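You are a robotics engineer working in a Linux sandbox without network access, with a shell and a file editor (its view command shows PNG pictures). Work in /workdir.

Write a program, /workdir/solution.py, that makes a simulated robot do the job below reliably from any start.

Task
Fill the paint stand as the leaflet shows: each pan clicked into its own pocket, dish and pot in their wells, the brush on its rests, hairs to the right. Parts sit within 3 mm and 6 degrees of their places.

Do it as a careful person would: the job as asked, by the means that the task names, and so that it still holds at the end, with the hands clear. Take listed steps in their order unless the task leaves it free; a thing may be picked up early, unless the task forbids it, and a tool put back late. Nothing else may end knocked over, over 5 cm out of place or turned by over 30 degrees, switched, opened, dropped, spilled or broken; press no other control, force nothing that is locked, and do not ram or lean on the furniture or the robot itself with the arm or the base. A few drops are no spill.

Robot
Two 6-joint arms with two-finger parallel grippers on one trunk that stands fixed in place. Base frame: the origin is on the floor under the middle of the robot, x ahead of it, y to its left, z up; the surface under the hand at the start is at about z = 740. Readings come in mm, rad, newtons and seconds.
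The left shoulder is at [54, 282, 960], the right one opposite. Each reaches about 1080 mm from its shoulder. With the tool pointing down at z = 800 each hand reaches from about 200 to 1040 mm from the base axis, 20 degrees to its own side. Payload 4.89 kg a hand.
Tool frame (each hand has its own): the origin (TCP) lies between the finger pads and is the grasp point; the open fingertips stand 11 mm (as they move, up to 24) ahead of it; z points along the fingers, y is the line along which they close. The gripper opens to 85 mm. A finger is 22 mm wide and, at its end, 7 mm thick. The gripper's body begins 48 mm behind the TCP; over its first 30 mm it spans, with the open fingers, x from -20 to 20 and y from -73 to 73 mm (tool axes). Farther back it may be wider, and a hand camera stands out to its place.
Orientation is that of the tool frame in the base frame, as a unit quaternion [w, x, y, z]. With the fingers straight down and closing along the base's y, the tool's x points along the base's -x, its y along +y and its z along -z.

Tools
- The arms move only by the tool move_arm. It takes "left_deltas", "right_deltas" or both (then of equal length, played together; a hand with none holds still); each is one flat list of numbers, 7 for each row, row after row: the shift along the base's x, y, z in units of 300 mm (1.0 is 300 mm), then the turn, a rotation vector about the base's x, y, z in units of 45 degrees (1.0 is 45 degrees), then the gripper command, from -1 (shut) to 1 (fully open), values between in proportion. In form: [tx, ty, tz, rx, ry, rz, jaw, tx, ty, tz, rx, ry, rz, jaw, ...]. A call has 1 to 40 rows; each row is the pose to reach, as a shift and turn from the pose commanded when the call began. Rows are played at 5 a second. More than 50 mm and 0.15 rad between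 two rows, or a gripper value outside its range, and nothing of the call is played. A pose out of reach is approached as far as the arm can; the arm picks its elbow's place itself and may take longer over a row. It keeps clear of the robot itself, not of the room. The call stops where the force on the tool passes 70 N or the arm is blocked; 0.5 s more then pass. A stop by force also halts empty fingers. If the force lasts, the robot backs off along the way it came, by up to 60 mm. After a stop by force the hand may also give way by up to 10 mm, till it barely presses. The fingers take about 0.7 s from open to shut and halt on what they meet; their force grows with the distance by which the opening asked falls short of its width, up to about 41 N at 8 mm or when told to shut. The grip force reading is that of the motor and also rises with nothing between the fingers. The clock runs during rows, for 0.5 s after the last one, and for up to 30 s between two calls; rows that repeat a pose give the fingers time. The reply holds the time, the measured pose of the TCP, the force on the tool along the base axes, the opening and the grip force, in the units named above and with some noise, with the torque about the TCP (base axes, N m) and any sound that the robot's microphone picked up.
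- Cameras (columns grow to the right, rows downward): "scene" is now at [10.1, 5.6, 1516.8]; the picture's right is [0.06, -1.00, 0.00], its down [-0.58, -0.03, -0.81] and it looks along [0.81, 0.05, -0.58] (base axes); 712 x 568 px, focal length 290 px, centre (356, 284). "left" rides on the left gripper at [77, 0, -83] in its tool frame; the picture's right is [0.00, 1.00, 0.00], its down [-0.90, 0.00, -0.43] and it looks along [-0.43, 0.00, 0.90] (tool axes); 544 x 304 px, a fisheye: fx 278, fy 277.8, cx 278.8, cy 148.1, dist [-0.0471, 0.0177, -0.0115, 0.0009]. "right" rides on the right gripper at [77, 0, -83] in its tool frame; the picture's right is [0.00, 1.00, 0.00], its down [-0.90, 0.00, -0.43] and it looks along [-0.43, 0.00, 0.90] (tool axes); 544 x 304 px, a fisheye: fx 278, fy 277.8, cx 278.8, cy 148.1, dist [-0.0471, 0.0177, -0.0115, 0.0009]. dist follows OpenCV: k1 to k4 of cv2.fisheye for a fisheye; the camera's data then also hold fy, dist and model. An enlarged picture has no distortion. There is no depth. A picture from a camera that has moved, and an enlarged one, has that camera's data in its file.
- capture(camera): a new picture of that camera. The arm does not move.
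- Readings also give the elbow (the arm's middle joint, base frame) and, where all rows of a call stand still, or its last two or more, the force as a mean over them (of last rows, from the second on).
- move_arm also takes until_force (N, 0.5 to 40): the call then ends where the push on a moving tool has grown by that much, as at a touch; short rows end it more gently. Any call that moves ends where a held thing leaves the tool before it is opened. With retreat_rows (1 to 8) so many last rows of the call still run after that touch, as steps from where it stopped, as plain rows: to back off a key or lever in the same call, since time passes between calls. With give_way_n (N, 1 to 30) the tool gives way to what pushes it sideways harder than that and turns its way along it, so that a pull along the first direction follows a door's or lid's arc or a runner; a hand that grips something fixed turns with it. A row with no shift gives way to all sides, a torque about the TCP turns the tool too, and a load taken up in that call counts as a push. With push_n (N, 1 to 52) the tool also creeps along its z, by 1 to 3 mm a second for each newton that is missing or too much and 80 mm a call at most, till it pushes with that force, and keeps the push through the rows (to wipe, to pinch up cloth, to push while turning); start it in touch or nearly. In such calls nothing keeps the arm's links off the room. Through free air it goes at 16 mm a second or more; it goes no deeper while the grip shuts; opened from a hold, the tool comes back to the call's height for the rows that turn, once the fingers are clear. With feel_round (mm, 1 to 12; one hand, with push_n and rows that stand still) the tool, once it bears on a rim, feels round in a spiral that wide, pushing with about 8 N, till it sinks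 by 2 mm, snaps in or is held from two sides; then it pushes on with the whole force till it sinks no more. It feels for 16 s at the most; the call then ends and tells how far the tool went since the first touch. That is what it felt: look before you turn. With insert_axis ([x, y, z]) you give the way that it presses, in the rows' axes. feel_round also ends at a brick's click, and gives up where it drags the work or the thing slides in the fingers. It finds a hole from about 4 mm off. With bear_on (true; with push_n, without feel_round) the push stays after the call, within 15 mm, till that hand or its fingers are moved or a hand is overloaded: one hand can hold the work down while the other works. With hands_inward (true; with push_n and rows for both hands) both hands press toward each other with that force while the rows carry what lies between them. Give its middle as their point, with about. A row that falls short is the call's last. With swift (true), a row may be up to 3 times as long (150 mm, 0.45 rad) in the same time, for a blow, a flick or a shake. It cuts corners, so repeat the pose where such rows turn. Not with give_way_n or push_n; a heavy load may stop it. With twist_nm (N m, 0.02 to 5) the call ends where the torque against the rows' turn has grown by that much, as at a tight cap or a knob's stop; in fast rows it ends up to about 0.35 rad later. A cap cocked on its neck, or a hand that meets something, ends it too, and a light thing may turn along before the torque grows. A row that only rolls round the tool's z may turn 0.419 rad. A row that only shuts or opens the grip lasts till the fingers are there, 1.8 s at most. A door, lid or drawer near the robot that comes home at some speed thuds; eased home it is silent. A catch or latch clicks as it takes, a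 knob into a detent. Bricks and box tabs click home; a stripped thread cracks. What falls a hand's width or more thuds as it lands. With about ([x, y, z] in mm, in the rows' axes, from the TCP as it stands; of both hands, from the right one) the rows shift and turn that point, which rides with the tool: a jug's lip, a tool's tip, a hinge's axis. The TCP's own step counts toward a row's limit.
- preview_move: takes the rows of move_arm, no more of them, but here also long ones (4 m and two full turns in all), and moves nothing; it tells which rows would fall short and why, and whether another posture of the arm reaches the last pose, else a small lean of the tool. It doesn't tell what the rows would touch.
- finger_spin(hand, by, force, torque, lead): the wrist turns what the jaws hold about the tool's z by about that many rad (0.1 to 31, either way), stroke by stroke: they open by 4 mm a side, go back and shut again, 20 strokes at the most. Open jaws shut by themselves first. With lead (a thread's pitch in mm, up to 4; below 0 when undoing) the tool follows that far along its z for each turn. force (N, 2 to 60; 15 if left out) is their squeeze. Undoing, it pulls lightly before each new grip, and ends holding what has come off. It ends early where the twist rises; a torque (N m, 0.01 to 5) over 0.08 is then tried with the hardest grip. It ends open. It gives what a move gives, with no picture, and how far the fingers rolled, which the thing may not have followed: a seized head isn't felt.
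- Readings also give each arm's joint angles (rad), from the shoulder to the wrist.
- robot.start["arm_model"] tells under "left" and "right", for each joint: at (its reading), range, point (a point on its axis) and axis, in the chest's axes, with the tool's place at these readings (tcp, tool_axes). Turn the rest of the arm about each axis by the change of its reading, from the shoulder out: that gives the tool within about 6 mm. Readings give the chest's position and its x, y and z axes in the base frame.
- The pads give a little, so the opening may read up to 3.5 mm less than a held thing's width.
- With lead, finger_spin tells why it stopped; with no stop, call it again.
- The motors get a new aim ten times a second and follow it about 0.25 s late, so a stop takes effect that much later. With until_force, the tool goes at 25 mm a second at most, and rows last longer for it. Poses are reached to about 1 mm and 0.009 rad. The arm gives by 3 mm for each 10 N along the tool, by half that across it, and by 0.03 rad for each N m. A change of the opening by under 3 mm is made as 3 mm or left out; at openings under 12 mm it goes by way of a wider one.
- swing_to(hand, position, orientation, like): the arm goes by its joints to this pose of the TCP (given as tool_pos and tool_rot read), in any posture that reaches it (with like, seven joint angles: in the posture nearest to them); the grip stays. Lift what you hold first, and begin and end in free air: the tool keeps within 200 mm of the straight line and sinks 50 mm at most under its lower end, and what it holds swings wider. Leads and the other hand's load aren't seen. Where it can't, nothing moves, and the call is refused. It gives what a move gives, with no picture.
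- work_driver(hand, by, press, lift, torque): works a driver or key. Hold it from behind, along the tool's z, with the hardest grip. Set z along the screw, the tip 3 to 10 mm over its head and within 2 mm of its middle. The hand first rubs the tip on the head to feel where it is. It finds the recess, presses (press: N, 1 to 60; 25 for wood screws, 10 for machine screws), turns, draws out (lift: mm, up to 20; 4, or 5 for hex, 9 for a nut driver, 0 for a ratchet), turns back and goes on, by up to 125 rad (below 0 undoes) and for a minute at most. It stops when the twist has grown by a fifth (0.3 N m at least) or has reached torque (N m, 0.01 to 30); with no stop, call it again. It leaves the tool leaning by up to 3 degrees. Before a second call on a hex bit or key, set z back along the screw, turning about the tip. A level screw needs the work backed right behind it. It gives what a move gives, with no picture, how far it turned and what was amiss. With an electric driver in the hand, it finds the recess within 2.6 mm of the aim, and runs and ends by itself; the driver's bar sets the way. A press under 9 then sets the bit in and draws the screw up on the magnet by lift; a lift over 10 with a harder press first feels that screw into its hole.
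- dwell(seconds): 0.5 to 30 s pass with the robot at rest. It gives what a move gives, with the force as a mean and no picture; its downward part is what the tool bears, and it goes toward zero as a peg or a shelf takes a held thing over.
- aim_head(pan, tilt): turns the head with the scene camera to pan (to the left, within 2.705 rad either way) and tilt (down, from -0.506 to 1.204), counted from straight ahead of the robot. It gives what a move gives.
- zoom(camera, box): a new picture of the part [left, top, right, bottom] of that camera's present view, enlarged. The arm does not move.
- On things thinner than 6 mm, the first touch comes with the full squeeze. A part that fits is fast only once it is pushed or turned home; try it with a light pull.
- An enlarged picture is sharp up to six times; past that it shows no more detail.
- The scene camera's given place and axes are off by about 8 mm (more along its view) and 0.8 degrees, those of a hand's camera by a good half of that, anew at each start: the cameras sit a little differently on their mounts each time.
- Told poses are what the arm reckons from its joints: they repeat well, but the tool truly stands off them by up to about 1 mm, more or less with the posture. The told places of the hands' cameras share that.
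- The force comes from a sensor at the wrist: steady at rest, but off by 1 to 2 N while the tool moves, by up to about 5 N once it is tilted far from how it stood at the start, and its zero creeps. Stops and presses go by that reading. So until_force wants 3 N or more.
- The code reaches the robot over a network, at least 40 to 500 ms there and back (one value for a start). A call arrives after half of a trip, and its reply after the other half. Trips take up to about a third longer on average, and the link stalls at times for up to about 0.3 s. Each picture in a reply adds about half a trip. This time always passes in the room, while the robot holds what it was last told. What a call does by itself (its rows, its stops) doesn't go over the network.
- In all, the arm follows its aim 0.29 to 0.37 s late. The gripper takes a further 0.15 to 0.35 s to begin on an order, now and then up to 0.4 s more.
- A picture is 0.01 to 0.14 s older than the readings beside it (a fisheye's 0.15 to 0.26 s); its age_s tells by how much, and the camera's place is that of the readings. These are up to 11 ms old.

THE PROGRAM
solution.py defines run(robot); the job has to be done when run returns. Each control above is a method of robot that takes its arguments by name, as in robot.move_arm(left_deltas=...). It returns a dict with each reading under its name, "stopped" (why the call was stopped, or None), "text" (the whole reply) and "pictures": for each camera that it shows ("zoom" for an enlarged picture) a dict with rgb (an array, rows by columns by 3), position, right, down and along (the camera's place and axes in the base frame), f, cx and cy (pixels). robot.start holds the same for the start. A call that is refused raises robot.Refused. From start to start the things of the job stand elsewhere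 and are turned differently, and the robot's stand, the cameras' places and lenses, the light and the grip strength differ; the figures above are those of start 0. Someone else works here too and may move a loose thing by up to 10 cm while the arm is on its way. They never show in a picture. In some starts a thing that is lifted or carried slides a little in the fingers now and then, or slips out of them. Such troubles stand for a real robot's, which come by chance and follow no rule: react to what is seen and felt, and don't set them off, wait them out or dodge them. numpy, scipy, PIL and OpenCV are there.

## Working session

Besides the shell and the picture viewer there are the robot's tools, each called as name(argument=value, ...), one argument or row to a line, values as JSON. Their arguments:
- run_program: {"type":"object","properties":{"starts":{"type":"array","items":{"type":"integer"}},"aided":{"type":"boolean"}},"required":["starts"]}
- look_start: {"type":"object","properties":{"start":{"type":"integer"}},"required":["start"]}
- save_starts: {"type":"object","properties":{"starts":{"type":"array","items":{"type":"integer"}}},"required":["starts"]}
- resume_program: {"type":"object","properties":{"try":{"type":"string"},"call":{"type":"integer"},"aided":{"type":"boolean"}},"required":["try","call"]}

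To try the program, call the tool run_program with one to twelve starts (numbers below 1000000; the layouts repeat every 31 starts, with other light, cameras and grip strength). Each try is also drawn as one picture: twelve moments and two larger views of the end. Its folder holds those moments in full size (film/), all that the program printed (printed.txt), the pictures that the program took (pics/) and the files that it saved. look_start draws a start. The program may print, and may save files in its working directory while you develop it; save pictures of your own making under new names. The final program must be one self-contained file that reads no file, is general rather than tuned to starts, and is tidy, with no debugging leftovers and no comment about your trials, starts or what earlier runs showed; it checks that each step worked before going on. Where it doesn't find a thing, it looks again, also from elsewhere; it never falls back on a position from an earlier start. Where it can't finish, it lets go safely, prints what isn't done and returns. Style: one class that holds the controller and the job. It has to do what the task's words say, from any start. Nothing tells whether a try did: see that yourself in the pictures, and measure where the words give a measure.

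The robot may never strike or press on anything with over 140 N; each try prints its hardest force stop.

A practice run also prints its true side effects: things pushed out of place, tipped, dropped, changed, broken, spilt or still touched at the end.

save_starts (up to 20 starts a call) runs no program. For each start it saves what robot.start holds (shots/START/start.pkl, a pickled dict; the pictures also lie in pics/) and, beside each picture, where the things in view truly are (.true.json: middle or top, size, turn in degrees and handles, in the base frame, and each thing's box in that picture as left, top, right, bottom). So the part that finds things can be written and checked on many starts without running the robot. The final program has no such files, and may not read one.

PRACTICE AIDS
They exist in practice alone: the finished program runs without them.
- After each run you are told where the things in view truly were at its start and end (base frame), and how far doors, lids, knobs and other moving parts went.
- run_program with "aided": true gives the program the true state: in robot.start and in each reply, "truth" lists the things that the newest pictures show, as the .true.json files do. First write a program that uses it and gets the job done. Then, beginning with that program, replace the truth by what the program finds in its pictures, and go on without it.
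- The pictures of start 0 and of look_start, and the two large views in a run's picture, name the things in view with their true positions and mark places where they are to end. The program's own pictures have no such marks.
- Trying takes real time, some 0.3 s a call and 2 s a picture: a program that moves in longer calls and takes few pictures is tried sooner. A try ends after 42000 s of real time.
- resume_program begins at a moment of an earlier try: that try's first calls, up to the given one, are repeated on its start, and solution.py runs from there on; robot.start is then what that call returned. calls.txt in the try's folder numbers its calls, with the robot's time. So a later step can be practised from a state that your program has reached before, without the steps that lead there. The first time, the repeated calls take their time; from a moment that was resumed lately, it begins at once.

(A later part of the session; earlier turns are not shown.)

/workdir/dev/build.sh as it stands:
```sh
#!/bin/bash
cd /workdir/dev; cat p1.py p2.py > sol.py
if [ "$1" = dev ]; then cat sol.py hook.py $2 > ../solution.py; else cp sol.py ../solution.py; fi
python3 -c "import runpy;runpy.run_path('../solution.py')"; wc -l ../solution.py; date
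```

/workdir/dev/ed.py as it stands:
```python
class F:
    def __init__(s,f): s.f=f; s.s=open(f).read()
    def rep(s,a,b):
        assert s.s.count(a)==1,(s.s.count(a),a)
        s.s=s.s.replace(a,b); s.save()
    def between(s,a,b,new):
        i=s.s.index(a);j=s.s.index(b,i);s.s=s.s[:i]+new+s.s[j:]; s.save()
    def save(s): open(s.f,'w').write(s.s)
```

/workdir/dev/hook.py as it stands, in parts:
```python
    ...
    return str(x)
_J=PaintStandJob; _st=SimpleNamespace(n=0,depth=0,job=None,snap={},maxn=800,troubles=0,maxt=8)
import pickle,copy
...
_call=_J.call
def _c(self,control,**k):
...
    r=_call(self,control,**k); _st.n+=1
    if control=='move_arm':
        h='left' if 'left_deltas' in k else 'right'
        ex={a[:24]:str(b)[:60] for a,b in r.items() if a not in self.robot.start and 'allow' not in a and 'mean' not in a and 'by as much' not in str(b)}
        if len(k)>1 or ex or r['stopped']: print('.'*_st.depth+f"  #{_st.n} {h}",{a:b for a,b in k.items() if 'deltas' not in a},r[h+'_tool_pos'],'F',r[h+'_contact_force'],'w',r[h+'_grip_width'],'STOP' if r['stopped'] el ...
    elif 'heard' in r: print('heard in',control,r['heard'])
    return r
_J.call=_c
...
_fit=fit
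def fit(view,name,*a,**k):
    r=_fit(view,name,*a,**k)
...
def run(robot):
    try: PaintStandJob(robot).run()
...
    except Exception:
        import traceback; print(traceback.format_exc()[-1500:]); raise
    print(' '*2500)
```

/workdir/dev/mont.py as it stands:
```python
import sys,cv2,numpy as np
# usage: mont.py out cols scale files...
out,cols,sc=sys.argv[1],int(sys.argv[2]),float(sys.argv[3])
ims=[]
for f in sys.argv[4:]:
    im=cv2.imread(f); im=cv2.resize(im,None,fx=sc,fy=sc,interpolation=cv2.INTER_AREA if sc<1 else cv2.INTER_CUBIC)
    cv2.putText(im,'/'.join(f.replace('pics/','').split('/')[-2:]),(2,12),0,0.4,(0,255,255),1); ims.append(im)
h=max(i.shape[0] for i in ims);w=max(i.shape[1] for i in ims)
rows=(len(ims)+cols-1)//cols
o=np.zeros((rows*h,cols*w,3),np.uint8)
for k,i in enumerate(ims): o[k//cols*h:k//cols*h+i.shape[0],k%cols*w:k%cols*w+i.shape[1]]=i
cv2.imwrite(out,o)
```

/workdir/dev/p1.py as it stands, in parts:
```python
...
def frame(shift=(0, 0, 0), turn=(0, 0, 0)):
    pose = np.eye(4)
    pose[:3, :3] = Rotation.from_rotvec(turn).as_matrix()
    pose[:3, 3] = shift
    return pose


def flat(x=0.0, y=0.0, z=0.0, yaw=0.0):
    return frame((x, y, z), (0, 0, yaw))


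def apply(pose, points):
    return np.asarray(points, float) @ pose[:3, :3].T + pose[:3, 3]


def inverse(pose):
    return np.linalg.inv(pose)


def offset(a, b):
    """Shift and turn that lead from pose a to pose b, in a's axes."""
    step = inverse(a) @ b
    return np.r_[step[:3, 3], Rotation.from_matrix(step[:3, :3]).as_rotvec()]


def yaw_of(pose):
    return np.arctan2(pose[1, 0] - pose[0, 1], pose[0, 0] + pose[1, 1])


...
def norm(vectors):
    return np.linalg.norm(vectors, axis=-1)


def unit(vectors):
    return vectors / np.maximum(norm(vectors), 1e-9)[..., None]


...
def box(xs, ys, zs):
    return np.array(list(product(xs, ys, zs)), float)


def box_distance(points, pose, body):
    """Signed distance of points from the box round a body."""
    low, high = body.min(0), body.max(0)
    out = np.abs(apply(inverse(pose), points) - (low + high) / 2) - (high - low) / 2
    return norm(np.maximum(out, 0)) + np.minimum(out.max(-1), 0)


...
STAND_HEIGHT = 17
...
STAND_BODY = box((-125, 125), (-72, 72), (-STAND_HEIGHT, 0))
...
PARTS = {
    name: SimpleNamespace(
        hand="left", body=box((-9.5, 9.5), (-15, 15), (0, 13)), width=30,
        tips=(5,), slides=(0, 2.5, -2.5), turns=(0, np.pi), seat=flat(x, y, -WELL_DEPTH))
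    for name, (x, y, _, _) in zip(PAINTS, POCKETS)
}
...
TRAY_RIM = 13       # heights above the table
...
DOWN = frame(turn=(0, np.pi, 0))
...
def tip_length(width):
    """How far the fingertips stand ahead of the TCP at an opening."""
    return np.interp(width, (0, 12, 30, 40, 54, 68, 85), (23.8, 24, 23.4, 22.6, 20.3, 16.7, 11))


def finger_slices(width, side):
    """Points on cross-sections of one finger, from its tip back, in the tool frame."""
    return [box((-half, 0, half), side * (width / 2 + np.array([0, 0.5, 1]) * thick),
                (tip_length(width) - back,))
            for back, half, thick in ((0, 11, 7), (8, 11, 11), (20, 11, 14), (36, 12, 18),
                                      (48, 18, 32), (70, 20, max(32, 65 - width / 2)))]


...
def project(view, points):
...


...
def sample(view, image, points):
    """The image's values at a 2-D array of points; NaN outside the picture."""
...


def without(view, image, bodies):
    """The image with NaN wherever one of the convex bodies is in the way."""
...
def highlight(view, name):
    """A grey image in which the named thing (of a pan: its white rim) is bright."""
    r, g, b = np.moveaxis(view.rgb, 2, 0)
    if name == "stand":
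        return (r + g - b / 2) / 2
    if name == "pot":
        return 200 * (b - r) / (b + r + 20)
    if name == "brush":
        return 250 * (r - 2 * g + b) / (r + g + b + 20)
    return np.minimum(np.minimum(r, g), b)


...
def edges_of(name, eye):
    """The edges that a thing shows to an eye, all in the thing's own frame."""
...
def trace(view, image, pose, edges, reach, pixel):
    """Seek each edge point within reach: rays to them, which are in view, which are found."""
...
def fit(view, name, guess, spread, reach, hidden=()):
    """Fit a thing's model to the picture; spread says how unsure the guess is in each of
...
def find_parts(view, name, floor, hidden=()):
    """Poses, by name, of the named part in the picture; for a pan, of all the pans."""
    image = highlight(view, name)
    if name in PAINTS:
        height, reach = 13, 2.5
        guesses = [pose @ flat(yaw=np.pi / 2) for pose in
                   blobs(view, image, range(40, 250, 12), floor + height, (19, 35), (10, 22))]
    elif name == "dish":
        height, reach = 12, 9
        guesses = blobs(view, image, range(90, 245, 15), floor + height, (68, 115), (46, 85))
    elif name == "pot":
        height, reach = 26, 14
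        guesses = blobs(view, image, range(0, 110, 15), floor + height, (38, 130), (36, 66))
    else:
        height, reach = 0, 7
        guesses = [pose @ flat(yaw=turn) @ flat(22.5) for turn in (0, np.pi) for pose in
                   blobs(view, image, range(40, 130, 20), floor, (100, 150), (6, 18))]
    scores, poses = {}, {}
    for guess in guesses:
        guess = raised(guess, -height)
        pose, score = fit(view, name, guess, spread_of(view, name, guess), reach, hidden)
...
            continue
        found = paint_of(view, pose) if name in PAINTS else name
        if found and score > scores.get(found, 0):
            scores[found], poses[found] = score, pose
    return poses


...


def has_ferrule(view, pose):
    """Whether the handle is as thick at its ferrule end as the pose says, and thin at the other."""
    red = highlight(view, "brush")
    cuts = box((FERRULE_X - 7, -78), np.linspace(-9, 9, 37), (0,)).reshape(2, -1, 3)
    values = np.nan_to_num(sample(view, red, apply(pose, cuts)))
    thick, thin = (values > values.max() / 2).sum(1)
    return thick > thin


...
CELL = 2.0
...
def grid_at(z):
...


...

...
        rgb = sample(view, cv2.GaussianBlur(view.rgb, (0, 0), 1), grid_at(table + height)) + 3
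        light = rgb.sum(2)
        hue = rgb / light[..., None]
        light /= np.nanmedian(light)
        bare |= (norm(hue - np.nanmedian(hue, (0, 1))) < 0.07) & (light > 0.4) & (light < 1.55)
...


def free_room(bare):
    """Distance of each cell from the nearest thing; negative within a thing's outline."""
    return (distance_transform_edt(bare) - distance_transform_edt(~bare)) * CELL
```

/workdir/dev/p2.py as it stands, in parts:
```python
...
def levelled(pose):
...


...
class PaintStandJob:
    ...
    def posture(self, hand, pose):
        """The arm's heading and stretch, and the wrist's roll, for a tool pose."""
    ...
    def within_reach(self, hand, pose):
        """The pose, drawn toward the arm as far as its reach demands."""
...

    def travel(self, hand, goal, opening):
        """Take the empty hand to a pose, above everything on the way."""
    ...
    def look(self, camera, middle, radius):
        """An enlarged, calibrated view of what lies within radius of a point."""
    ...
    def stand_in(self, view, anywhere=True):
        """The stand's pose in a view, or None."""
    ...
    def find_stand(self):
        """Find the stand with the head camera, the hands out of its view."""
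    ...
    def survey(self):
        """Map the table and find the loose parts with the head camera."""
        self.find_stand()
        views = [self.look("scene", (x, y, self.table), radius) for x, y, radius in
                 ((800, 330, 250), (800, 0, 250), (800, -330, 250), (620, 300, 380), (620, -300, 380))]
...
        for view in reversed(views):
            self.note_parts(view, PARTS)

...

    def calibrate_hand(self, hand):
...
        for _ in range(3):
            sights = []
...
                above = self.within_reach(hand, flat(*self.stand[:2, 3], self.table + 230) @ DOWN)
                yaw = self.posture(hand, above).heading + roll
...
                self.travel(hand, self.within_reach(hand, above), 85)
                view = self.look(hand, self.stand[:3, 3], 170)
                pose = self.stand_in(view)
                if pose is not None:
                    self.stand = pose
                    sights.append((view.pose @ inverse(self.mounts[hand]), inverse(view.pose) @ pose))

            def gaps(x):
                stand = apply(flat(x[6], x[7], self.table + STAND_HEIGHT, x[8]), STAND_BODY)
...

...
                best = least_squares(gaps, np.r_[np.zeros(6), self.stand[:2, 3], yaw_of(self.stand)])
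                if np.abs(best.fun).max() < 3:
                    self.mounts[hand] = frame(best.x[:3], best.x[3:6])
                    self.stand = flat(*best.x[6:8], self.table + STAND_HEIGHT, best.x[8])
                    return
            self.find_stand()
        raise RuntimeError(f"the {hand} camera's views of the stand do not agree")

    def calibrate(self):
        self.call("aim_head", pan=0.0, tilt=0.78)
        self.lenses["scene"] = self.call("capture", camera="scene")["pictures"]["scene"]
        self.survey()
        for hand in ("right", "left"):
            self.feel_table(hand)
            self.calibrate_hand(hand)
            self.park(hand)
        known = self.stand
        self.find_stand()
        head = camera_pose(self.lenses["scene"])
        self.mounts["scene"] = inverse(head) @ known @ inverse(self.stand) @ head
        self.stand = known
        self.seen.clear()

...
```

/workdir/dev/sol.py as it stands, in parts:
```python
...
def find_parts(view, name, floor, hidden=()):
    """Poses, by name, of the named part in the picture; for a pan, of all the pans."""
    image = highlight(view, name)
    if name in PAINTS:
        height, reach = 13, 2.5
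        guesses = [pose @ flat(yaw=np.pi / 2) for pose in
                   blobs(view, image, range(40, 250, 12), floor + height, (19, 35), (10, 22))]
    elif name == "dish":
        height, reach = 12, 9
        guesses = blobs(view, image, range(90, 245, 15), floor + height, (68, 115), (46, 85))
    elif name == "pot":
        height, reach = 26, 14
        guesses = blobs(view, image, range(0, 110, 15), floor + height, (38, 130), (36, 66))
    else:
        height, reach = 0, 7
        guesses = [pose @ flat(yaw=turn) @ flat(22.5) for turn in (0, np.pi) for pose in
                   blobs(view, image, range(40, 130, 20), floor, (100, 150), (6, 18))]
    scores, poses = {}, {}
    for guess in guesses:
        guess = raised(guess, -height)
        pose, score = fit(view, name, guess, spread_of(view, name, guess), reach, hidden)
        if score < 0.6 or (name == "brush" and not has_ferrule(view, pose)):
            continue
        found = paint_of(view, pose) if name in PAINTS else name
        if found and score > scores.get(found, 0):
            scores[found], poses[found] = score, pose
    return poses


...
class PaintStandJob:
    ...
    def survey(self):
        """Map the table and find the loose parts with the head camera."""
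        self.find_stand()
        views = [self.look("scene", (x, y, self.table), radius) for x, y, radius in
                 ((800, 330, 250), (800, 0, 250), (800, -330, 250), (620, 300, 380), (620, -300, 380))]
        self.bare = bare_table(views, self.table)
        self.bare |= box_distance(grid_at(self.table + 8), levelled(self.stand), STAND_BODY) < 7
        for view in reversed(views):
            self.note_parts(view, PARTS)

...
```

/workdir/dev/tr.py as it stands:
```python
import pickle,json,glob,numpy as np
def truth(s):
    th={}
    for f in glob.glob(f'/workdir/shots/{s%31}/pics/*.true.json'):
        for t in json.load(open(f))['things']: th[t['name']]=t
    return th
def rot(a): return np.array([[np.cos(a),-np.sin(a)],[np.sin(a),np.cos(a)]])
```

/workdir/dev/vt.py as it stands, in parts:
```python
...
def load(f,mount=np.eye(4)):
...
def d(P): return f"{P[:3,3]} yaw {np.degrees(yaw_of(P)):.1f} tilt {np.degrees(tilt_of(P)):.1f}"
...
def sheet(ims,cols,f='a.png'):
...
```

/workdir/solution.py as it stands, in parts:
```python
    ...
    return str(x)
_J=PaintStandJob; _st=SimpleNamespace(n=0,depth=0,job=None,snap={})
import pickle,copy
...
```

View /workdir/dev/a.png

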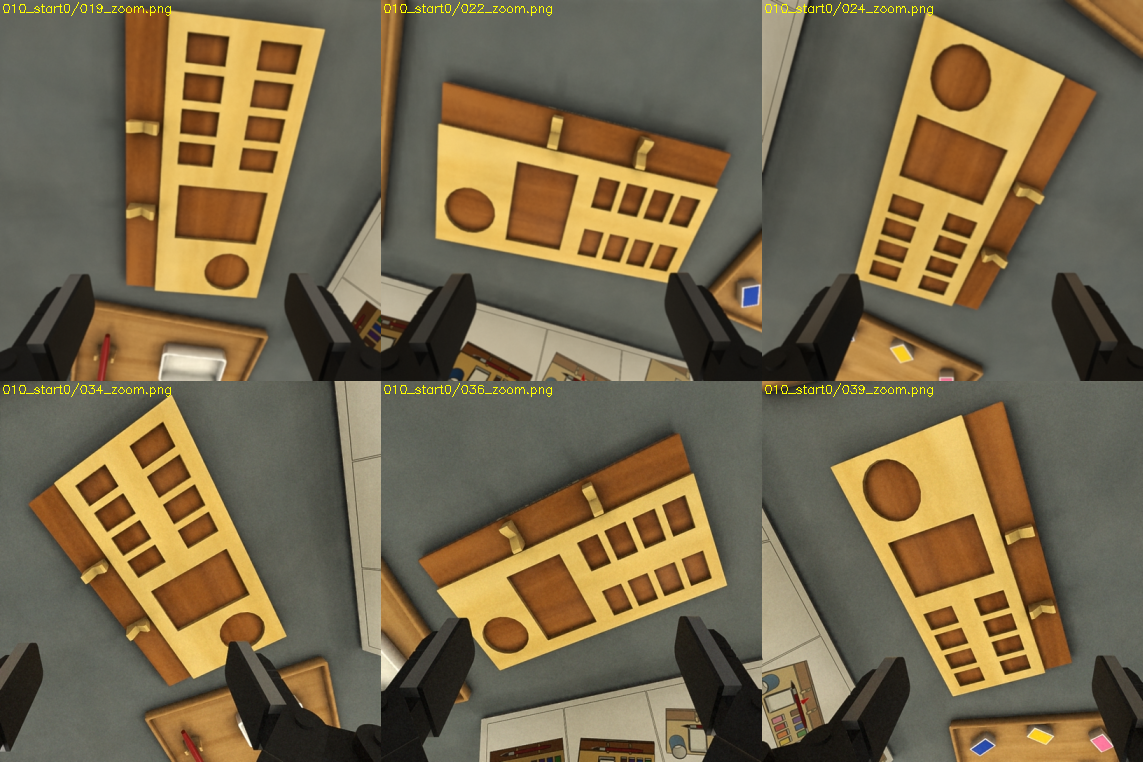

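```bash
cd /workdir/dev && python3 - <<'E'
from ed import F
f=F('p2.py')
f.between('    def calibrate_hand','    def calibrate(self)','''    def calibrate_hand(self, hand):
        """Find how the hand's camera sits, from views of the stand from several sides."""
        stations = ((-1.7, 0), (0, -60), (0, 60), (1.7, 0))
        for _ in range(3):
            sights = []
            for roll, aside in stations:
                above = self.within_reach(hand, flat(*self.stand[:2, 3], self.table + 230) @ DOWN)
                yaw = self.posture(hand, above).heading + roll
                above = flat(*above[:2, 3], self.table + 170, yaw) @ DOWN @ flat(0, aside)
                self.travel(hand, self.within_reach(hand, above), 85)
                view = self.look(hand, self.stand[:3, 3], 170)
                pose = self.stand_in(view)
                if pose is not None:
                    self.stand = pose
                    sights.append((view.pose @ inverse(self.mounts[hand]), inverse(view.pose) @ pose))

            def gaps(x):
                stand = apply(flat(x[6], x[7], self.table + STAND_HEIGHT, x[8]), STAND_BODY)
                return np.r_[np.ravel([apply(camera @ frame(x[:3], x[3:6]) @ sight, STAND_BODY) - stand
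                                       for camera, sight in sights]), x[:3] / 10, x[3:6] / 0.02]

            if len(sights) == len(stations):
                best = least_squares(gaps, np.r_[np.zeros(6), self.stand[:2, 3], yaw_of(self.stand)])
                if np.abs(best.fun).max() < 3:
                    self.mounts[hand] = frame(best.x[:3], best.x[3:6])
                    self.stand = flat(*best.x[6:8], self.table + STAND_HEIGHT, best.x[8])
                    return
            self.find_stand()
        raise RuntimeError(f"the {hand} camera's views of the stand do not agree")

''')
f=F('p1.py')
f.rep('''        if score < 0.6 or (name == "brush" and not has_ferrule(view, pose)):
            continue
''','''        if (score < 0.6 or (name == "brush" and not has_ferrule(view, pose))
                or (name == "dish" and not is_white(view, pose))):
            continue
''')
f.rep('''def has_ferrule(view, pose):''','''def is_white(view, pose):
    """Whether what lies within a dish's rim is white."""
    spots = box(np.linspace(-30, 30, 9), np.linspace(-18, 18, 7), (18,))
    colours = np.nan_to_num(sample(view, view.rgb, apply(pose, spots[None]))[0])
    return np.mean(colours.min(1) > np.maximum(80, 0.7 * colours.max(1))) > 0.5


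def has_ferrule(view, pose):''')
f.between('def bare_table','def free_room','''def bare_table(views, table, stand):
    """Which cells of the grid show bare table or the stand. Looking at two heights
    leaves out what low things only hide."""
    bare = box_distance(grid_at(table + 8), stand, STAND_BODY) < 7
    for view, height in product(views, (0, TRAY_RIM)):
        rgb = sample(view, cv2.GaussianBlur(view.rgb, (0, 0), 1), grid_at(table + height)) + 3
        light = rgb.sum(2)
        hue = rgb / light[..., None]
        light /= np.nanmedian(light)
        bare |= (norm(hue - np.nanmedian(hue, (0, 1))) < 0.07) & (light > 0.4) & (light < 1.55)
    taken = cv2.medianBlur((~bare).astype(np.uint8), 5)
    for contour in cv2.findContours(taken, cv2.RETR_EXTERNAL, cv2.CHAIN_APPROX_SIMPLE)[0]:
        hull = cv2.convexHull(contour)
        if cv2.contourArea(hull) * CELL ** 2 < 350 ** 2:
            solid = cv2.contourArea(contour) > 0.85 * cv2.contourArea(hull)
            cv2.fillPoly(taken, [hull if solid else contour], 1)
    return taken == 0


''')
f=F('p2.py')
f.rep('''        self.bare = bare_table(views, self.table)
        self.bare |= box_distance(grid_at(self.table + 8), levelled(self.stand), STAND_BODY) < 7
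''','''        self.bare = bare_table(views, self.table, levelled(self.stand))
''')
f=F('hook.py')
f.rep("    r=_call(self,control,**k); _st.n+=1\n","    if _st.n>_st.maxn: raise SystemError('dev: too many calls')\n    r=_call(self,control,**k); _st.n+=1\n")
f.rep("job=None,snap={})","job=None,snap={},maxn=800,troubles=0,maxt=8)")
f.rep("_fit=fit\n","""_lg=_J.let_go
def _l(self,hand):
    _st.troubles+=1
    if _st.troubles>_st.maxt: raise SystemError('dev: too many troubles')
    return _lg(self,hand)
_J.let_go=_l
_fit=fit
""")
f.rep("    except Exception:\n","    except SystemError as e: print(e)\n    except Exception:\n")
E
cat > x_short.py <<'E'
_st.maxt=2; _st.maxn=200
E
cat > t1.py <<'E'
from vt import *
R='../runs/010_start0/pics/'
vs=[load(R+f'{n:03d}_zoom.png') for n in (6,8,9,10,11)]
t=time.time();b=bare_table(vs,735,flat(841.5,-50.7,751,np.radians(-86.9)));print(time.time()-t)
cv2.imwrite('a.png',b[::-1,::-1].astype(np.uint8)*255)
for v in vs:
    t=time.time();r={}
    for n in ('red pan','dish','pot','brush'): r.update(find_parts(v,n,735+(19 if n=='brush' else 4)))
    print(round(time.time()-t,2),{k:P[:2,3].round().tolist() for k,P in r.items()})
E
python3 t1.py 2>&1 | grep -v Warn; ./build.sh dev x_short.py
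```

```text
0.47345900535583496
0.2 {'orange pan': [793.0, 335.0], 'green pan': [818.0, 276.0], 'red pan': [898.0, 239.0], 'brown pan': [907.0, 295.0], 'purple pan': [769.0, 263.0], 'yellow pan': [818.0, 169.0], 'blue pan': [895.0, 170.0], 'pink pan': [743.0, 203.0]}
0.33 {'red pan': [898.0, 239.0], 'yellow pan': [818.0, 169.0], 'blue pan': [895.0, 170.0], 'pink pan': [743.0, 203.0]}
0.17 {'dish': [868.0, -295.0], 'pot': [866.0, -396.0], 'brush': [755.0, -337.0]}
0.33 {'orange pan': [794.0, 335.0], 'pink pan': [744.0, 202.0], 'green pan': [818.0, 277.0], 'red pan': [898.0, 239.0], 'brown pan': [908.0, 296.0], 'purple pan': [770.0, 263.0], 'yellow pan': [819.0, 169.0], 'blue pan': [896.0, 169.0]}
0.4 {'pink pan': [1126.0, -70.0], 'dish': [868.0, -296.0], 'pot': [867.0, -397.0], 'brush': [755.0, -337.0]}
1206 ../solution.py
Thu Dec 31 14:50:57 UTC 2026
```

View /workdir/dev/a.png

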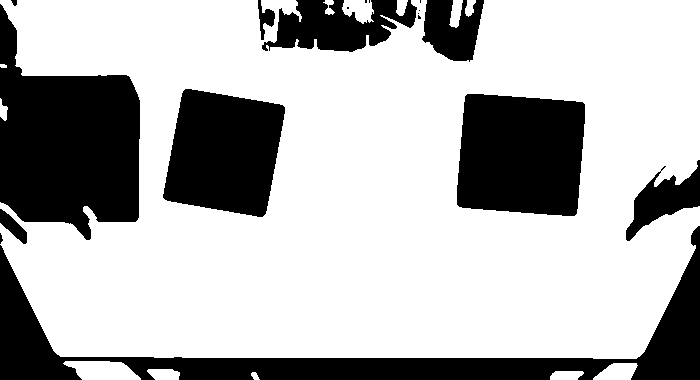

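run_program(
  starts=[0],
)

```text
start 0: the program ran to its end; ended at 271 s after 188 calls; force stops 0; side effects: none; picture: runs/011_start0/film.png
truly, at the start (base frame, mm): wooden paint stand middle [852.0, -36.0, 754.0], turned -86.0 degrees; enamel mixing dish middle [879.0, -280.0, 753.0], turned -90.0 degrees; enamel water pot middle [877.0, -380.0, 770.0], turned -94.0 degrees; red mop brush middle [766.0, -323.0, 759.0], turned -94.0 degrees; yellow paint pan middle [830.0, 185.0, 750.0], turned -135.0 degrees; orange paint pan middle [806.0, 351.0, 750.0], turned 96.0 degrees; red paint pan middle [911.0, 255.0, 750.0], turned -97.0 degrees; pink paint pan middle [755.0, 218.0, 750.0], turned 23.0 degrees; green paint pan middle [830.0, 292.0, 750.0], turned 100.0 degrees; blue paint pan middle [908.0, 186.0, 750.0], turned 120.0 degrees; purple paint pan middle [781.0, 278.0, 750.0], turned -106.0 degrees; brown paint pan middle [921.0, 313.0, 750.0], turned -105.0 degrees; paint pan tray middle [846.0, 267.0, 746.0], turned -100.0 degrees; yellow t-shirt middle [829.0, 562.0, 778.0], its own corners (two of the hem, then the upper outer ends) [[772.0, 566.0, 745.0], [810.0, 560.0, 745.0], [854.0, 466.0, 745.0], [782.0, 641.0, 745.0]], the middle of its top edge [924.0, 555.0, 745.0], 20% lying open; plywood shirt bin middle [830.0, 555.0, 765.0], turned -90.0 degrees
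truly, at the end (base frame, mm): wooden paint stand middle [761.0, 13.0, 754.0], turned -86.0 degrees; enamel mixing dish middle [879.0, -280.0, 753.0], turned -90.0 degrees; enamel water pot middle [877.0, -380.0, 770.0], turned -94.0 degrees; red mop brush middle [766.0, -323.0, 759.0], turned -94.0 degrees; yellow paint pan middle [859.0, 113.0, 747.0], turned 94.0 degrees; orange paint pan middle [806.0, 351.0, 750.0], turned 96.0 degrees; red paint pan middle [911.0, 255.0, 750.0], turned -97.0 degrees; pink paint pan middle [755.0, 218.0, 750.0], turned 23.0 degrees; green paint pan middle [830.0, 292.0, 750.0], turned 100.0 degrees; blue paint pan middle [908.0, 186.0, 750.0], turned 120.0 degrees; purple paint pan middle [781.0, 278.0, 750.0], turned -106.0 degrees; brown paint pan middle [921.0, 313.0, 750.0], turned -105.0 degrees; paint pan tray middle [846.0, 267.0, 746.0], turned -100.0 degrees; watercolour set leaflet middle [1120.0, -25.0, 873.0], turned -95.0 degrees; water pot tray middle [841.0, -327.0, 750.0], turned -94.0 degrees; plywood shirt bin middle [830.0, 555.0, 765.0], turned -90.0 degrees
```

```bash
cd /workdir && cut -c1-250 runs/011_start0/printed.txt | grep -v '^ *$' | head -120
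```

```text
> calibrate() #0 t0.0
.> survey() #2 t1.2
..> find_stand() #2 t1.2
..< find_stand   stand [841.54 -50.75 750.75] y-87.0 t0.6
.< survey  dish [ 861. -293.  744.] 179; pot [ 860. -393.  744.] 157; brush [ 750. -334.  759.] -94; orange [788. 332. 744.] 96; pink [738. 201. 744.] -157; green [812. 274. 744.] 100; red [892. 237. 744.] -97; brown [901. 293. 744.] -105; purple [76
.  #13 right {'until_force': 5} [600.3, -199.8, 764.1] F [0.7, -0.1, 0.6] w 14.7 STOP 
.> calibrate_hand(right) #13 t16.6
   stand score 0.12 #16
.< calibrate_hand  mount [ 0.81 -3.84 -6.04 -5.93  1.49  2.27] table 740.20 stand [852.7  -34.67 757.2 ] y-86.5 t0.0
.  #26 left {'until_force': 5} [600.1, 200.0, 764.0] F [-0.1, 0.6, 0.8] w 15.5 STOP 
.> calibrate_hand(left) #26 t44.0
.< calibrate_hand  mount [ 4.28  0.76 -6.21 -3.3  -6.39  5.75] table 740.10 stand [852.99 -36.18 757.1 ] y-86.5 t0.0
.> find_stand() #36 t63.0
   stand score 0.12 #37
.< find_stand   stand [841.52 -50.73 750.69] y-87.0 t0.6
< calibrate  mount [ -0.96  -5.97   3.46   5.96 -12.16   1.12]
> survey() #37 t63.0
.> find_stand() #37 t63.0
.< find_stand   stand [853.04 -36.15 757.18] y-86.5 t0.0
< survey  dish [ 880. -280.  744.] 180; pot [ 878. -381.  744.] 160; brush [ 767. -322.  759.] -94; orange [807. 351. 744.] 96; green [831. 292. 744.] 101; red [912. 255. 744.] -97; brown [922. 313. 744.] -105; purple [782. 278. 744.] -106; yellow [8
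> fit_part(yellow pan) #43 t63.0
.> survey() #43 t63.0
..> find_stand() #43 t63.0
..< find_stand   stand [853.03 -36.14 757.19] y-86.5 t0.0
.< survey  dish [ 880. -280.  744.] 180; pot [ 878. -381.  744.] 160; brush [ 767. -322.  759.] -94; orange [807. 351. 744.] 96; green [831. 292. 744.] 101; red [912. 255. 744.] -97; brown [922. 313. 744.] -105; purple [782. 278. 744.] -106; yellow [
.> slide_stand([763.03  13.86 757.19] y-86.5 t0.0) #49 t63.0
..> measure_stand(right, [841.63 -29.92 757.18]) #51 t73.4
..< measure_stand True  stand [852.47 -34.55 757.3 ] y-86.5 t0.1
..> measure_stand(right, [841.07 -28.34 757.31]) #53 t75.0
..< measure_stand True  stand [852.66 -34.96 756.95] y-86.4 t0.1
..  #55 right {'until_force': 5} [841.6, -29.3, 777.0] F [0.1, -0.4, -0.1] w 26.0  
..  #57 right {'until_force': 15} [752.3, 19.6, 776.4] F [0.4, 0.0, -1.1] w 18.5  
..  #58 right {'until_force': 15} [752.3, 19.6, 776.5] F [0.3, -0.2, -1.2] w 18.5  
..> survey() #61 t92.7
...> find_stand() #61 t92.7
...< find_stand   stand [764.    12.7  757.18] y-86.7 t0.0
..< survey  dish [ 880. -280.  744.] 180; pot [ 878. -381.  744.] 160; brush [ 767. -322.  759.] -94; orange [807. 351. 744.] 96; green [831. 292. 744.] 101; red [912. 255. 744.] -97; brown [922. 312. 744.] -105; purple [782. 278. 744.] -106; yellow 
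.> sight(yellow pan, []) #69 t97.5
.< sight tool=[831.49 183.19 775.96] y-44.8 t0.0 width=19 opening=25 proper=False cost=19.65  seen [831.38 183.27 742.2 ] y-134.8 t0.6
.> sits(yellow pan) #71 t103.2
.< sits False 
.> pick(yellow pan, tool=[831.49 183.19 775.96] y-44.8 t0.0 width=19 opening=25 proper=False cost=19.65) #71 t103.2
..> measure_part(yellow pan, [831.38 183.27 742.2 ] y-134.8 t0.6) #72 t104.8
..< measure_part [831.42 183.54 743.39] y-134.9 t0.3  delta [-0.22 -0.17  1.19  0.29  0.04 -0.1 ]
..  #74 left {'until_force': 5} [831.8, 183.6, 776.7] F [-0.4, -0.1, 0.3] w 25.2  
.> set_aside(yellow pan) #75 t109.2
..  #79 left {'until_force': 5} [832.3, 202.2, 776.8] F [-0.4, 0.5, 0.3] w 18.9 STOP 
..> release(yellow pan) #80 t117.0
.> sight(yellow pan, []) #82 t120.9
.< sight tool=[832.8  204.34 771.71] y44.9 t0.0 width=30 opening=36 proper=True cost=1.29  seen [832.55 204.03 743.31] y-135.1 t1.8
.> sits(yellow pan) #85 t125.9
.< sits False 
.> pick(yellow pan, tool=[832.8  204.34 771.71] y44.9 t0.0 width=30 opening=36 proper=True cost=1.29) #85 t125.9
..> measure_part(yellow pan, [832.55 204.03 743.31] y-135.1 t1.8) #86 t127.5
..< measure_part [832.37 204.28 743.74] y-135.0 t1.0  delta [-0.03 -0.31  0.43 -0.27  0.77  0.17]
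..  #88 left {'until_force': 5} [832.4, 204.7, 772.1] F [-0.8, 0.3, 0.6] w 35.7  
.> insert(yellow pan) #89 t132.3
..> measure_stand(left, [800.88 119.03 752.13]) #92 t139.4
..< measure_stand True  stand [764.11  12.47 757.03] y-86.4 t0.3
..> measure_part(yellow pan, [800.83 119.25 772.94] y93.3 t0.3) #93 t139.4
..> set_aside(yellow pan) #95 t141.5
...  #99 left {'until_force': 5} [861.7, 119.9, 768.2] F [-0.3, 0.6, 0.6] w 30.0 STOP 
...> release(yellow pan) #100 t150.1
yellow pan: it could not be lined up with its place
.> sight(yellow pan, []) #103 t155.4
.< sight tool=[862.83 121.57 767.49] y-86.7 t0.0 width=30 opening=36 proper=True cost=1.31  seen [862.79 122.08 739.1 ] y93.3 t2.3
.> sits(yellow pan) #105 t156.8
.< sits False 
.> pick(yellow pan, tool=[862.83 121.57 767.49] y-86.7 t0.0 width=30 opening=36 proper=True cost=1.31) #105 t156.8
..> measure_part(yellow pan, [862.79 122.08 739.1 ] y93.3 t2.3) #106 t158.4
..< measure_part [862.78 121.26 739.44] y93.3 t1.5  delta [-0.8   0.05  0.38  0.12  0.79 -0.  ]
..  #108 left {'until_force': 5} [863.5, 121.6, 767.4] F [-0.4, -0.1, 0.8] w 36.8  
.> insert(yellow pan) #109 t163.4
..> measure_stand(left, [800.59 118.95 752.56]) #112 t167.7
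..< measure_stand True  stand [763.87  12.86 756.77] y-86.5 t0.3
..> measure_part(yellow pan, [800.72 118.78 773.87] y93.4 t0.4) #113 t167.7
..< measure_part [801.96 120.71 775.47] y93.3 t0.4  delta [ 1.85 -1.36  1.6  -0.05 -0.46 -0.09]
..> measure_stand(left, [800.42 119.33 752.33]) #115 t169.2
   stand score 0.83 #116
..< measure_stand True  stand [764.26  12.67 756.76] y-86.5 t0.3
..> measure_part(yellow pan, [800.47 118.77 761.86] y93.3 t0.1) #116 t169.2
..> set_aside(yellow pan) #118 t171.2
...  #122 left {'until_force': 5} [860.7, 117.0, 767.8] F [-0.8, 0.1, 1.4] w 30.0 STOP 
...> release(yellow pan) #123 t179.6
yellow pan: it could not be lined up with its place
.> sight(yellow pan, []) #126 t184.9
.< sight tool=[861.63 116.13 767.53] y-86.7 t0.0 width=30 opening=36 proper=True cost=1.31  seen [861.55 116.63 739.14] y93.3 t2.2
.> sits(yellow pan) #128 t186.2
.< sits False 
.> pick(yellow pan, tool=[861.63 116.13 767.53] y-86.7 t0.0 width=30 opening=36 proper=True cost=1.31) #128 t186.2
..> measure_part(yellow pan, [861.55 116.63 739.14] y93.3 t2.2) #129 t187.8
..< measure_part [861.77 116.15 739.04] y93.3 t1.4  delta [-0.5  -0.19 -0.07  0.04  0.79 -0.02]
..  #131 left {'until_force': 5} [861.7, 116.3, 767.3] F [-0.1, 0.0, 0.2] w 36.8  
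.> insert(yellow pan) #132 t193.0
..> measure_stand(left, [800.75 119.15 752.28]) #135 t197.4
..< measure_stand True  stand [763.53  12.49 756.76] y-86.3 t0.3
..> measure_part(yellow pan, [800.87 118.93 773.76] y93.3 t0.3) #136 t197.4
..< measure_part [802.27 119.67 774.94] y93.2 t0.5  delta [ 0.66 -1.45  1.17 -0.13 -0.18 -0.06]
..> measure_stand(left, [799.76 119.07 752.31]) #138 t198.9
..< measure_stand True  stand [763.68  12.48 756.96] y-86.3 t0.3
..> measure_part(yellow pan, [799.88 118.54 761.63] y93.8 t0.1) #139 t198.9
..< measure_part [800.04 121.68 764.56] y93.3 t2.4  delta [ 3.13 -0.36  2.93  0.64 -2.3  -0.43]
..> measure_stand(left, [799.81 119.08 752.53]) #141 t200.4
   stand score 0.62 #142
   stand score 0.53 #143
   stand score 0.38 #143
   stand score 0.41 #143
   stand score 0.50 #143
   stand score 0.48 #143
   stand score 0.42 #143
   stand score 0.45 #143
   stand score 0.31 #143
   stand score 0.38 #143
   stand score 0.38 #143
   stand score 0.31 #143
   stand score 0.35 #143
   stand score 0.12 #143
...> find_stand() #143 t200.4
...< find_stand   stand [763.47  12.58 757.13] y-86.5 t0.0
..< measure_stand False  stand [763.47  12.58 757.13] y-86.5 t0.0
```

```bash
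cd /workdir && R=runs/011_start0; sed -n '88,96p' $R/calls.txt | cut -c1-200; cat > dev/pic.py <<'E'
import glob,re,sys
def pics(R):
    """call number -> picture file"""
    fs=sorted((f for f in glob.glob(R+'/pics/*.png') if not f.split('/')[-1].startswith('000_')),key=lambda f:int(f.split('/')[-1].split('_')[0]))
    ns=[int(re.match(r'\s*(\d+)',l).group(1)) for l in open(R+'/calls.txt') if re.match(r'\s*\d+',l) and ('zoom' in l or 'capture' in l)]
    return dict(zip(ns[::-1],fs[::-1]))
if __name__=='__main__':
    R=glob.glob(f'/workdir/runs/{int(sys.argv[1]):03d}_*')[0];p=pics(R);print(' '.join(p[int(n)] for n in sys.argv[2:]))
E
python3 dev/mont.py dev/a.png 4 0.7 $(python3 dev/pic.py 11 87 93 94 114 116 117 140 142)
```

```text
88 130.1 s move_arm
89 132.3 s move_arm
90 133.5 s move_arm
91 138.2 s move_arm
92 139.4 s move_arm
93 139.5 s zoom
94 139.6 s zoom
95 141.5 s move_arm
96 143.1 s move_arm
```

View /workdir/dev/a.png

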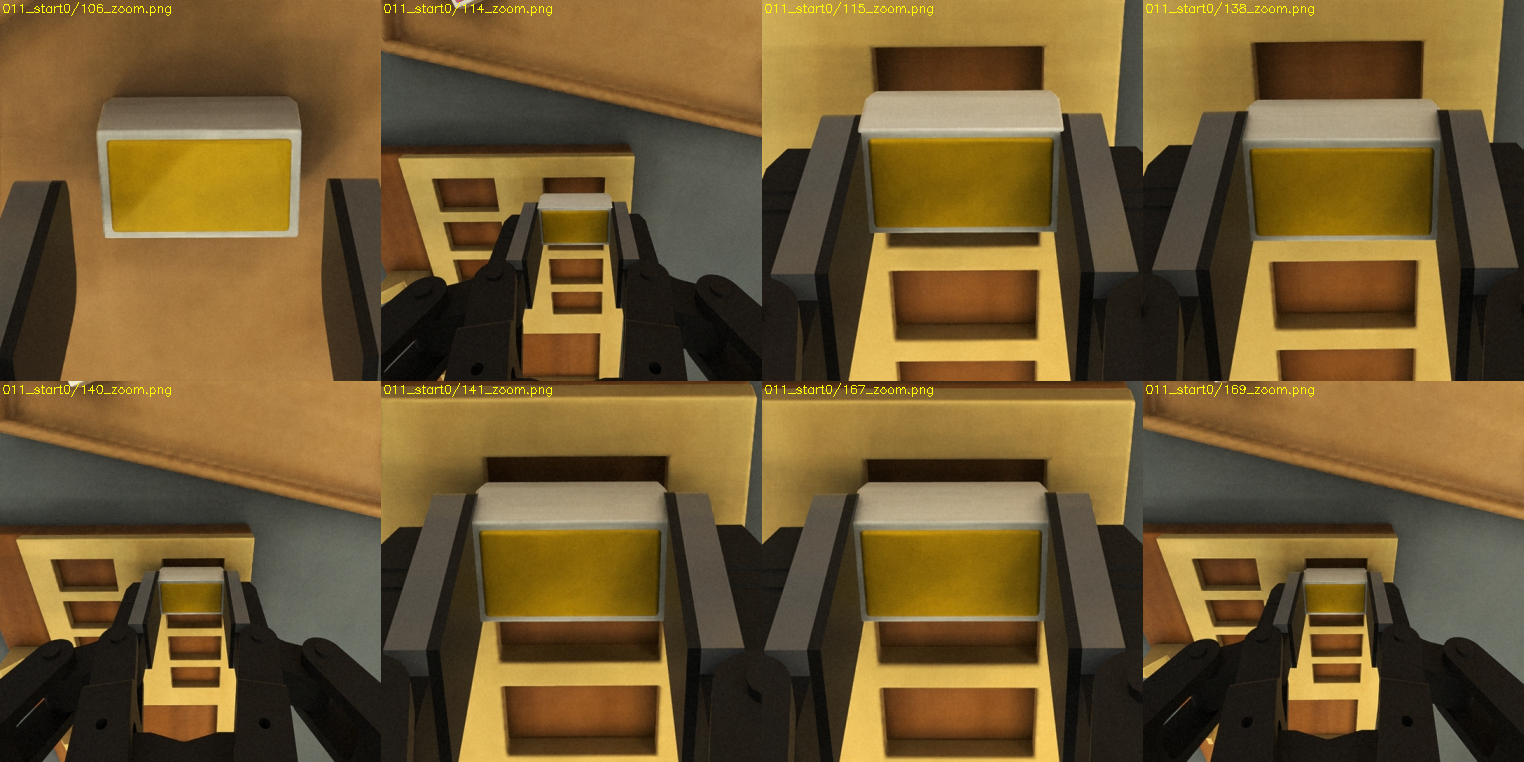

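```bash
cd /workdir/dev && cat > t2.py <<'E'
from vt import *
from pic import pics
R='../runs/011_start0';P=pics(R);S=pickle.load(open(R+'/state.pkl','rb'));st=list(S.values())[-1]
ims=[]
for n,w in ((93,30),(142,30),(85,36),(52,26),(54,26),(30,85),(32,85),(105,36)):
    if n not in P: n+=1
    h='right' if n in(52,54) else 'left'
    v=load(P[n],st['mounts'][h]);tool=v.pose@inverse(st['mounts'][h])@inverse(st['brackets'][h])
    im=(255*(v.rgb/255)**.6).astype(np.uint8)[...,::-1].copy()
    for side in(-1,1):
        sl=finger_slices(w,side)
        for k in range(len(sl)-1):
            cv2.polylines(im,[cv2.convexHull(project(v,apply(tool,np.vstack(sl[k:k+2]))).astype(np.int32))],True,(0,255,0))
        kn=np.vstack([box((-20,20),side*(w/2+np.array([8,30])),(tip_length(w)-39,)),box((-20,20),side*np.array([5,30]),(-85,))])
        cv2.polylines(im,[cv2.convexHull(project(v,apply(tool,kn)).astype(np.int32))],True,(0,0,255))
    cv2.polylines(im,[cv2.convexHull(project(v,apply(tool,box((-22,22),(-40,40),(-53,-85)))).astype(np.int32))],True,(255,0,0))
    ims.append(cv2.resize(im,(400,400),interpolation=cv2.INTER_AREA))
sheet(ims,4)
E
python3 t2.py
```

```text
(no output)
```

View /workdir/dev/a.png

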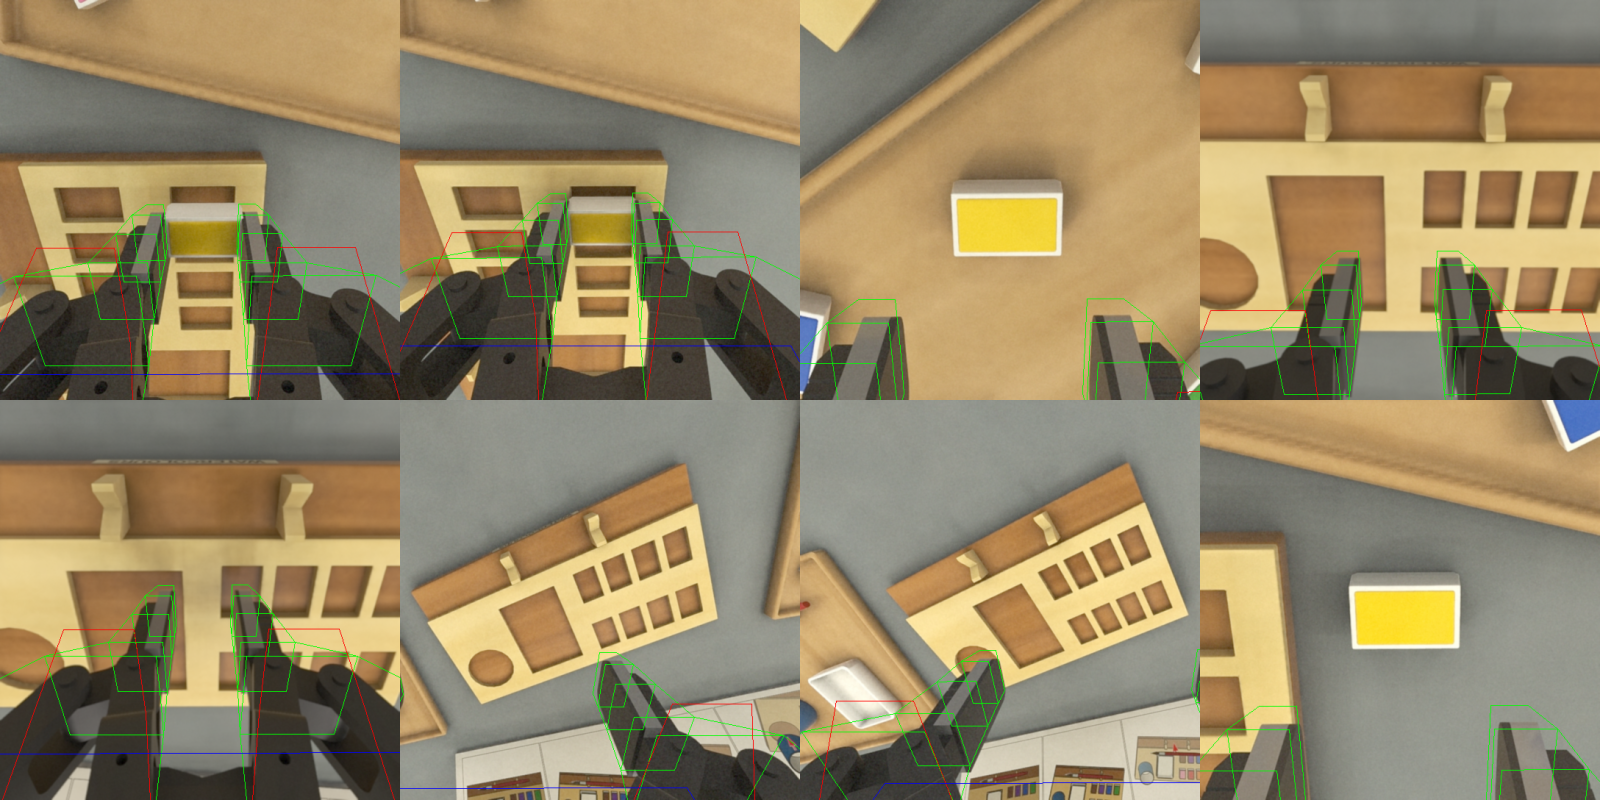

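```bash
cd /workdir/dev && python3 - <<'E'
from ed import F
f=F('p1.py')
f.rep('''    return np.minimum(np.minimum(r, g), b)
''','''    return 1.5 * view.rgb.min(2) - 0.6 * view.rgb.max(2)
''')
E
cat >> vt.py <<'E'
def show(v,name,P,hidden=(),size=400,pad=25,gamma=.7):
    """edges coloured by state: green matched, red shown but unmatched, blue hidden"""
    import p1
    e=edges_of(name,apply(inverse(P),v.pose[:3,3]));u=project(v,apply(P,e[:,0]))
    pixel=norm(P[:3,3]-v.pose[:3,3])/v.f;fin=max(.9,3*pixel)
    ways,shown,found=trace(v,without(v,highlight(v,name),hidden),P,e,fin,pixel)
    nr=unit(np.cross(ways@P[:3,:3],e[:,2]));gaps=((e[:,0]-apply(inverse(P),v.pose[:3,3]))*nr).sum(1)
    uu=u.clip(0,v.rgb.shape[1]);c=(uu.max(0)+uu.min(0))/2;k=size/((uu.max(0)-uu.min(0)).max()+2*pad)
    A=np.array([[k,0,size/2-k*c[0]],[0,k,size/2-k*c[1]]]);im=(255*(cv2.warpAffine(v.rgb,A,(size,size),flags=cv2.INTER_CUBIC).clip(0,255)/255)**gamma).astype(np.uint8)
    for q,s,m in zip(u*k+A[:,2],shown,found&(abs(gaps)<fin/2)):
        if abs(q).max()<5000: cv2.circle(im,(int(round(q[0])),int(round(q[1]))),1 if m else 2,(0,255,0) if m else (255,0,0) if s else (0,120,255),-1)
    return im[...,::-1].copy()
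E
cat > t2.py <<'E'
from vt import *
from pic import pics
R='../runs/011_start0';P=pics(R);S=pickle.load(open(R+'/state.pkl','rb'));st=list(S.values())[-1]
ims=[]
def get(n,w=30,h='left'):
    v=load(P[n],st['mounts'][h]);tool=v.pose@inverse(st['mounts'][h])@inverse(st['brackets'][h])
    fg=[apply(tool,np.vstack(sl[k:k+2])) for side in(-1,1) for sl in [finger_slices(w,side)] for k in range(5)]
    return v,tool,fg
for n in (94,114,117,137,140):
    v,tool,fg=get(n);held=[s['held'] for k,s in S.items() if k[1]=='insert' and k[0]<n][-1]
    Q,sc=fit(v,'red pan',tool@held,(10,10,12,.2,.2,.2),3);print(n,round(sc,2),offset(tool@held,Q)*[1,1,1,57,57,57],held[:3,3])
    ims.append(show(v,'red pan',Q))
for n in (93,116,142):
    v,tool,fg=get(n);held=[s['held'] for k,s in S.items() if k[1]=='insert' and k[0]<n][-1];fg.append(apply(tool@held,PARTS['red pan'].body*1.08))
    Q,sc=fit(v,'stand',st['stand'],(15,15,.5,.003,.003,.05),5,fg);print(n,round(sc,2),d(Q))
    ims.append(show(v,'stand',Q,fg))
sheet(ims,4)
E
python3 t2.py
```

```text
94 1.0 [-1.89 -1.   -2.11  0.06  1.72  0.08] [ 0.32  0.   28.46]
114 1.0 [-3.28 -0.94 -1.99 -0.19  1.91  0.05] [-0.22  0.   27.96]
117 1.0 [-3.22 -0.98 -1.91 -0.22  1.83  0.08] [-0.22  0.   27.96]
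137 1.0 [-3.41 -0.98 -1.73 -0.28  1.57  0.14] [-0.16  0.   28.36]
140 1.0 [-3.35 -1.01 -1.64 -0.3   1.49  0.16] [-0.16  0.   28.36]
93 1.0 [764.11  12.45 757.01] yaw -86.4 tilt 0.3
116 0.8 [764.23  12.66 756.74] yaw -86.5 tilt 0.3
142 0.57 [763.51  12.39 756.88] yaw -86.3 tilt 0.3
```

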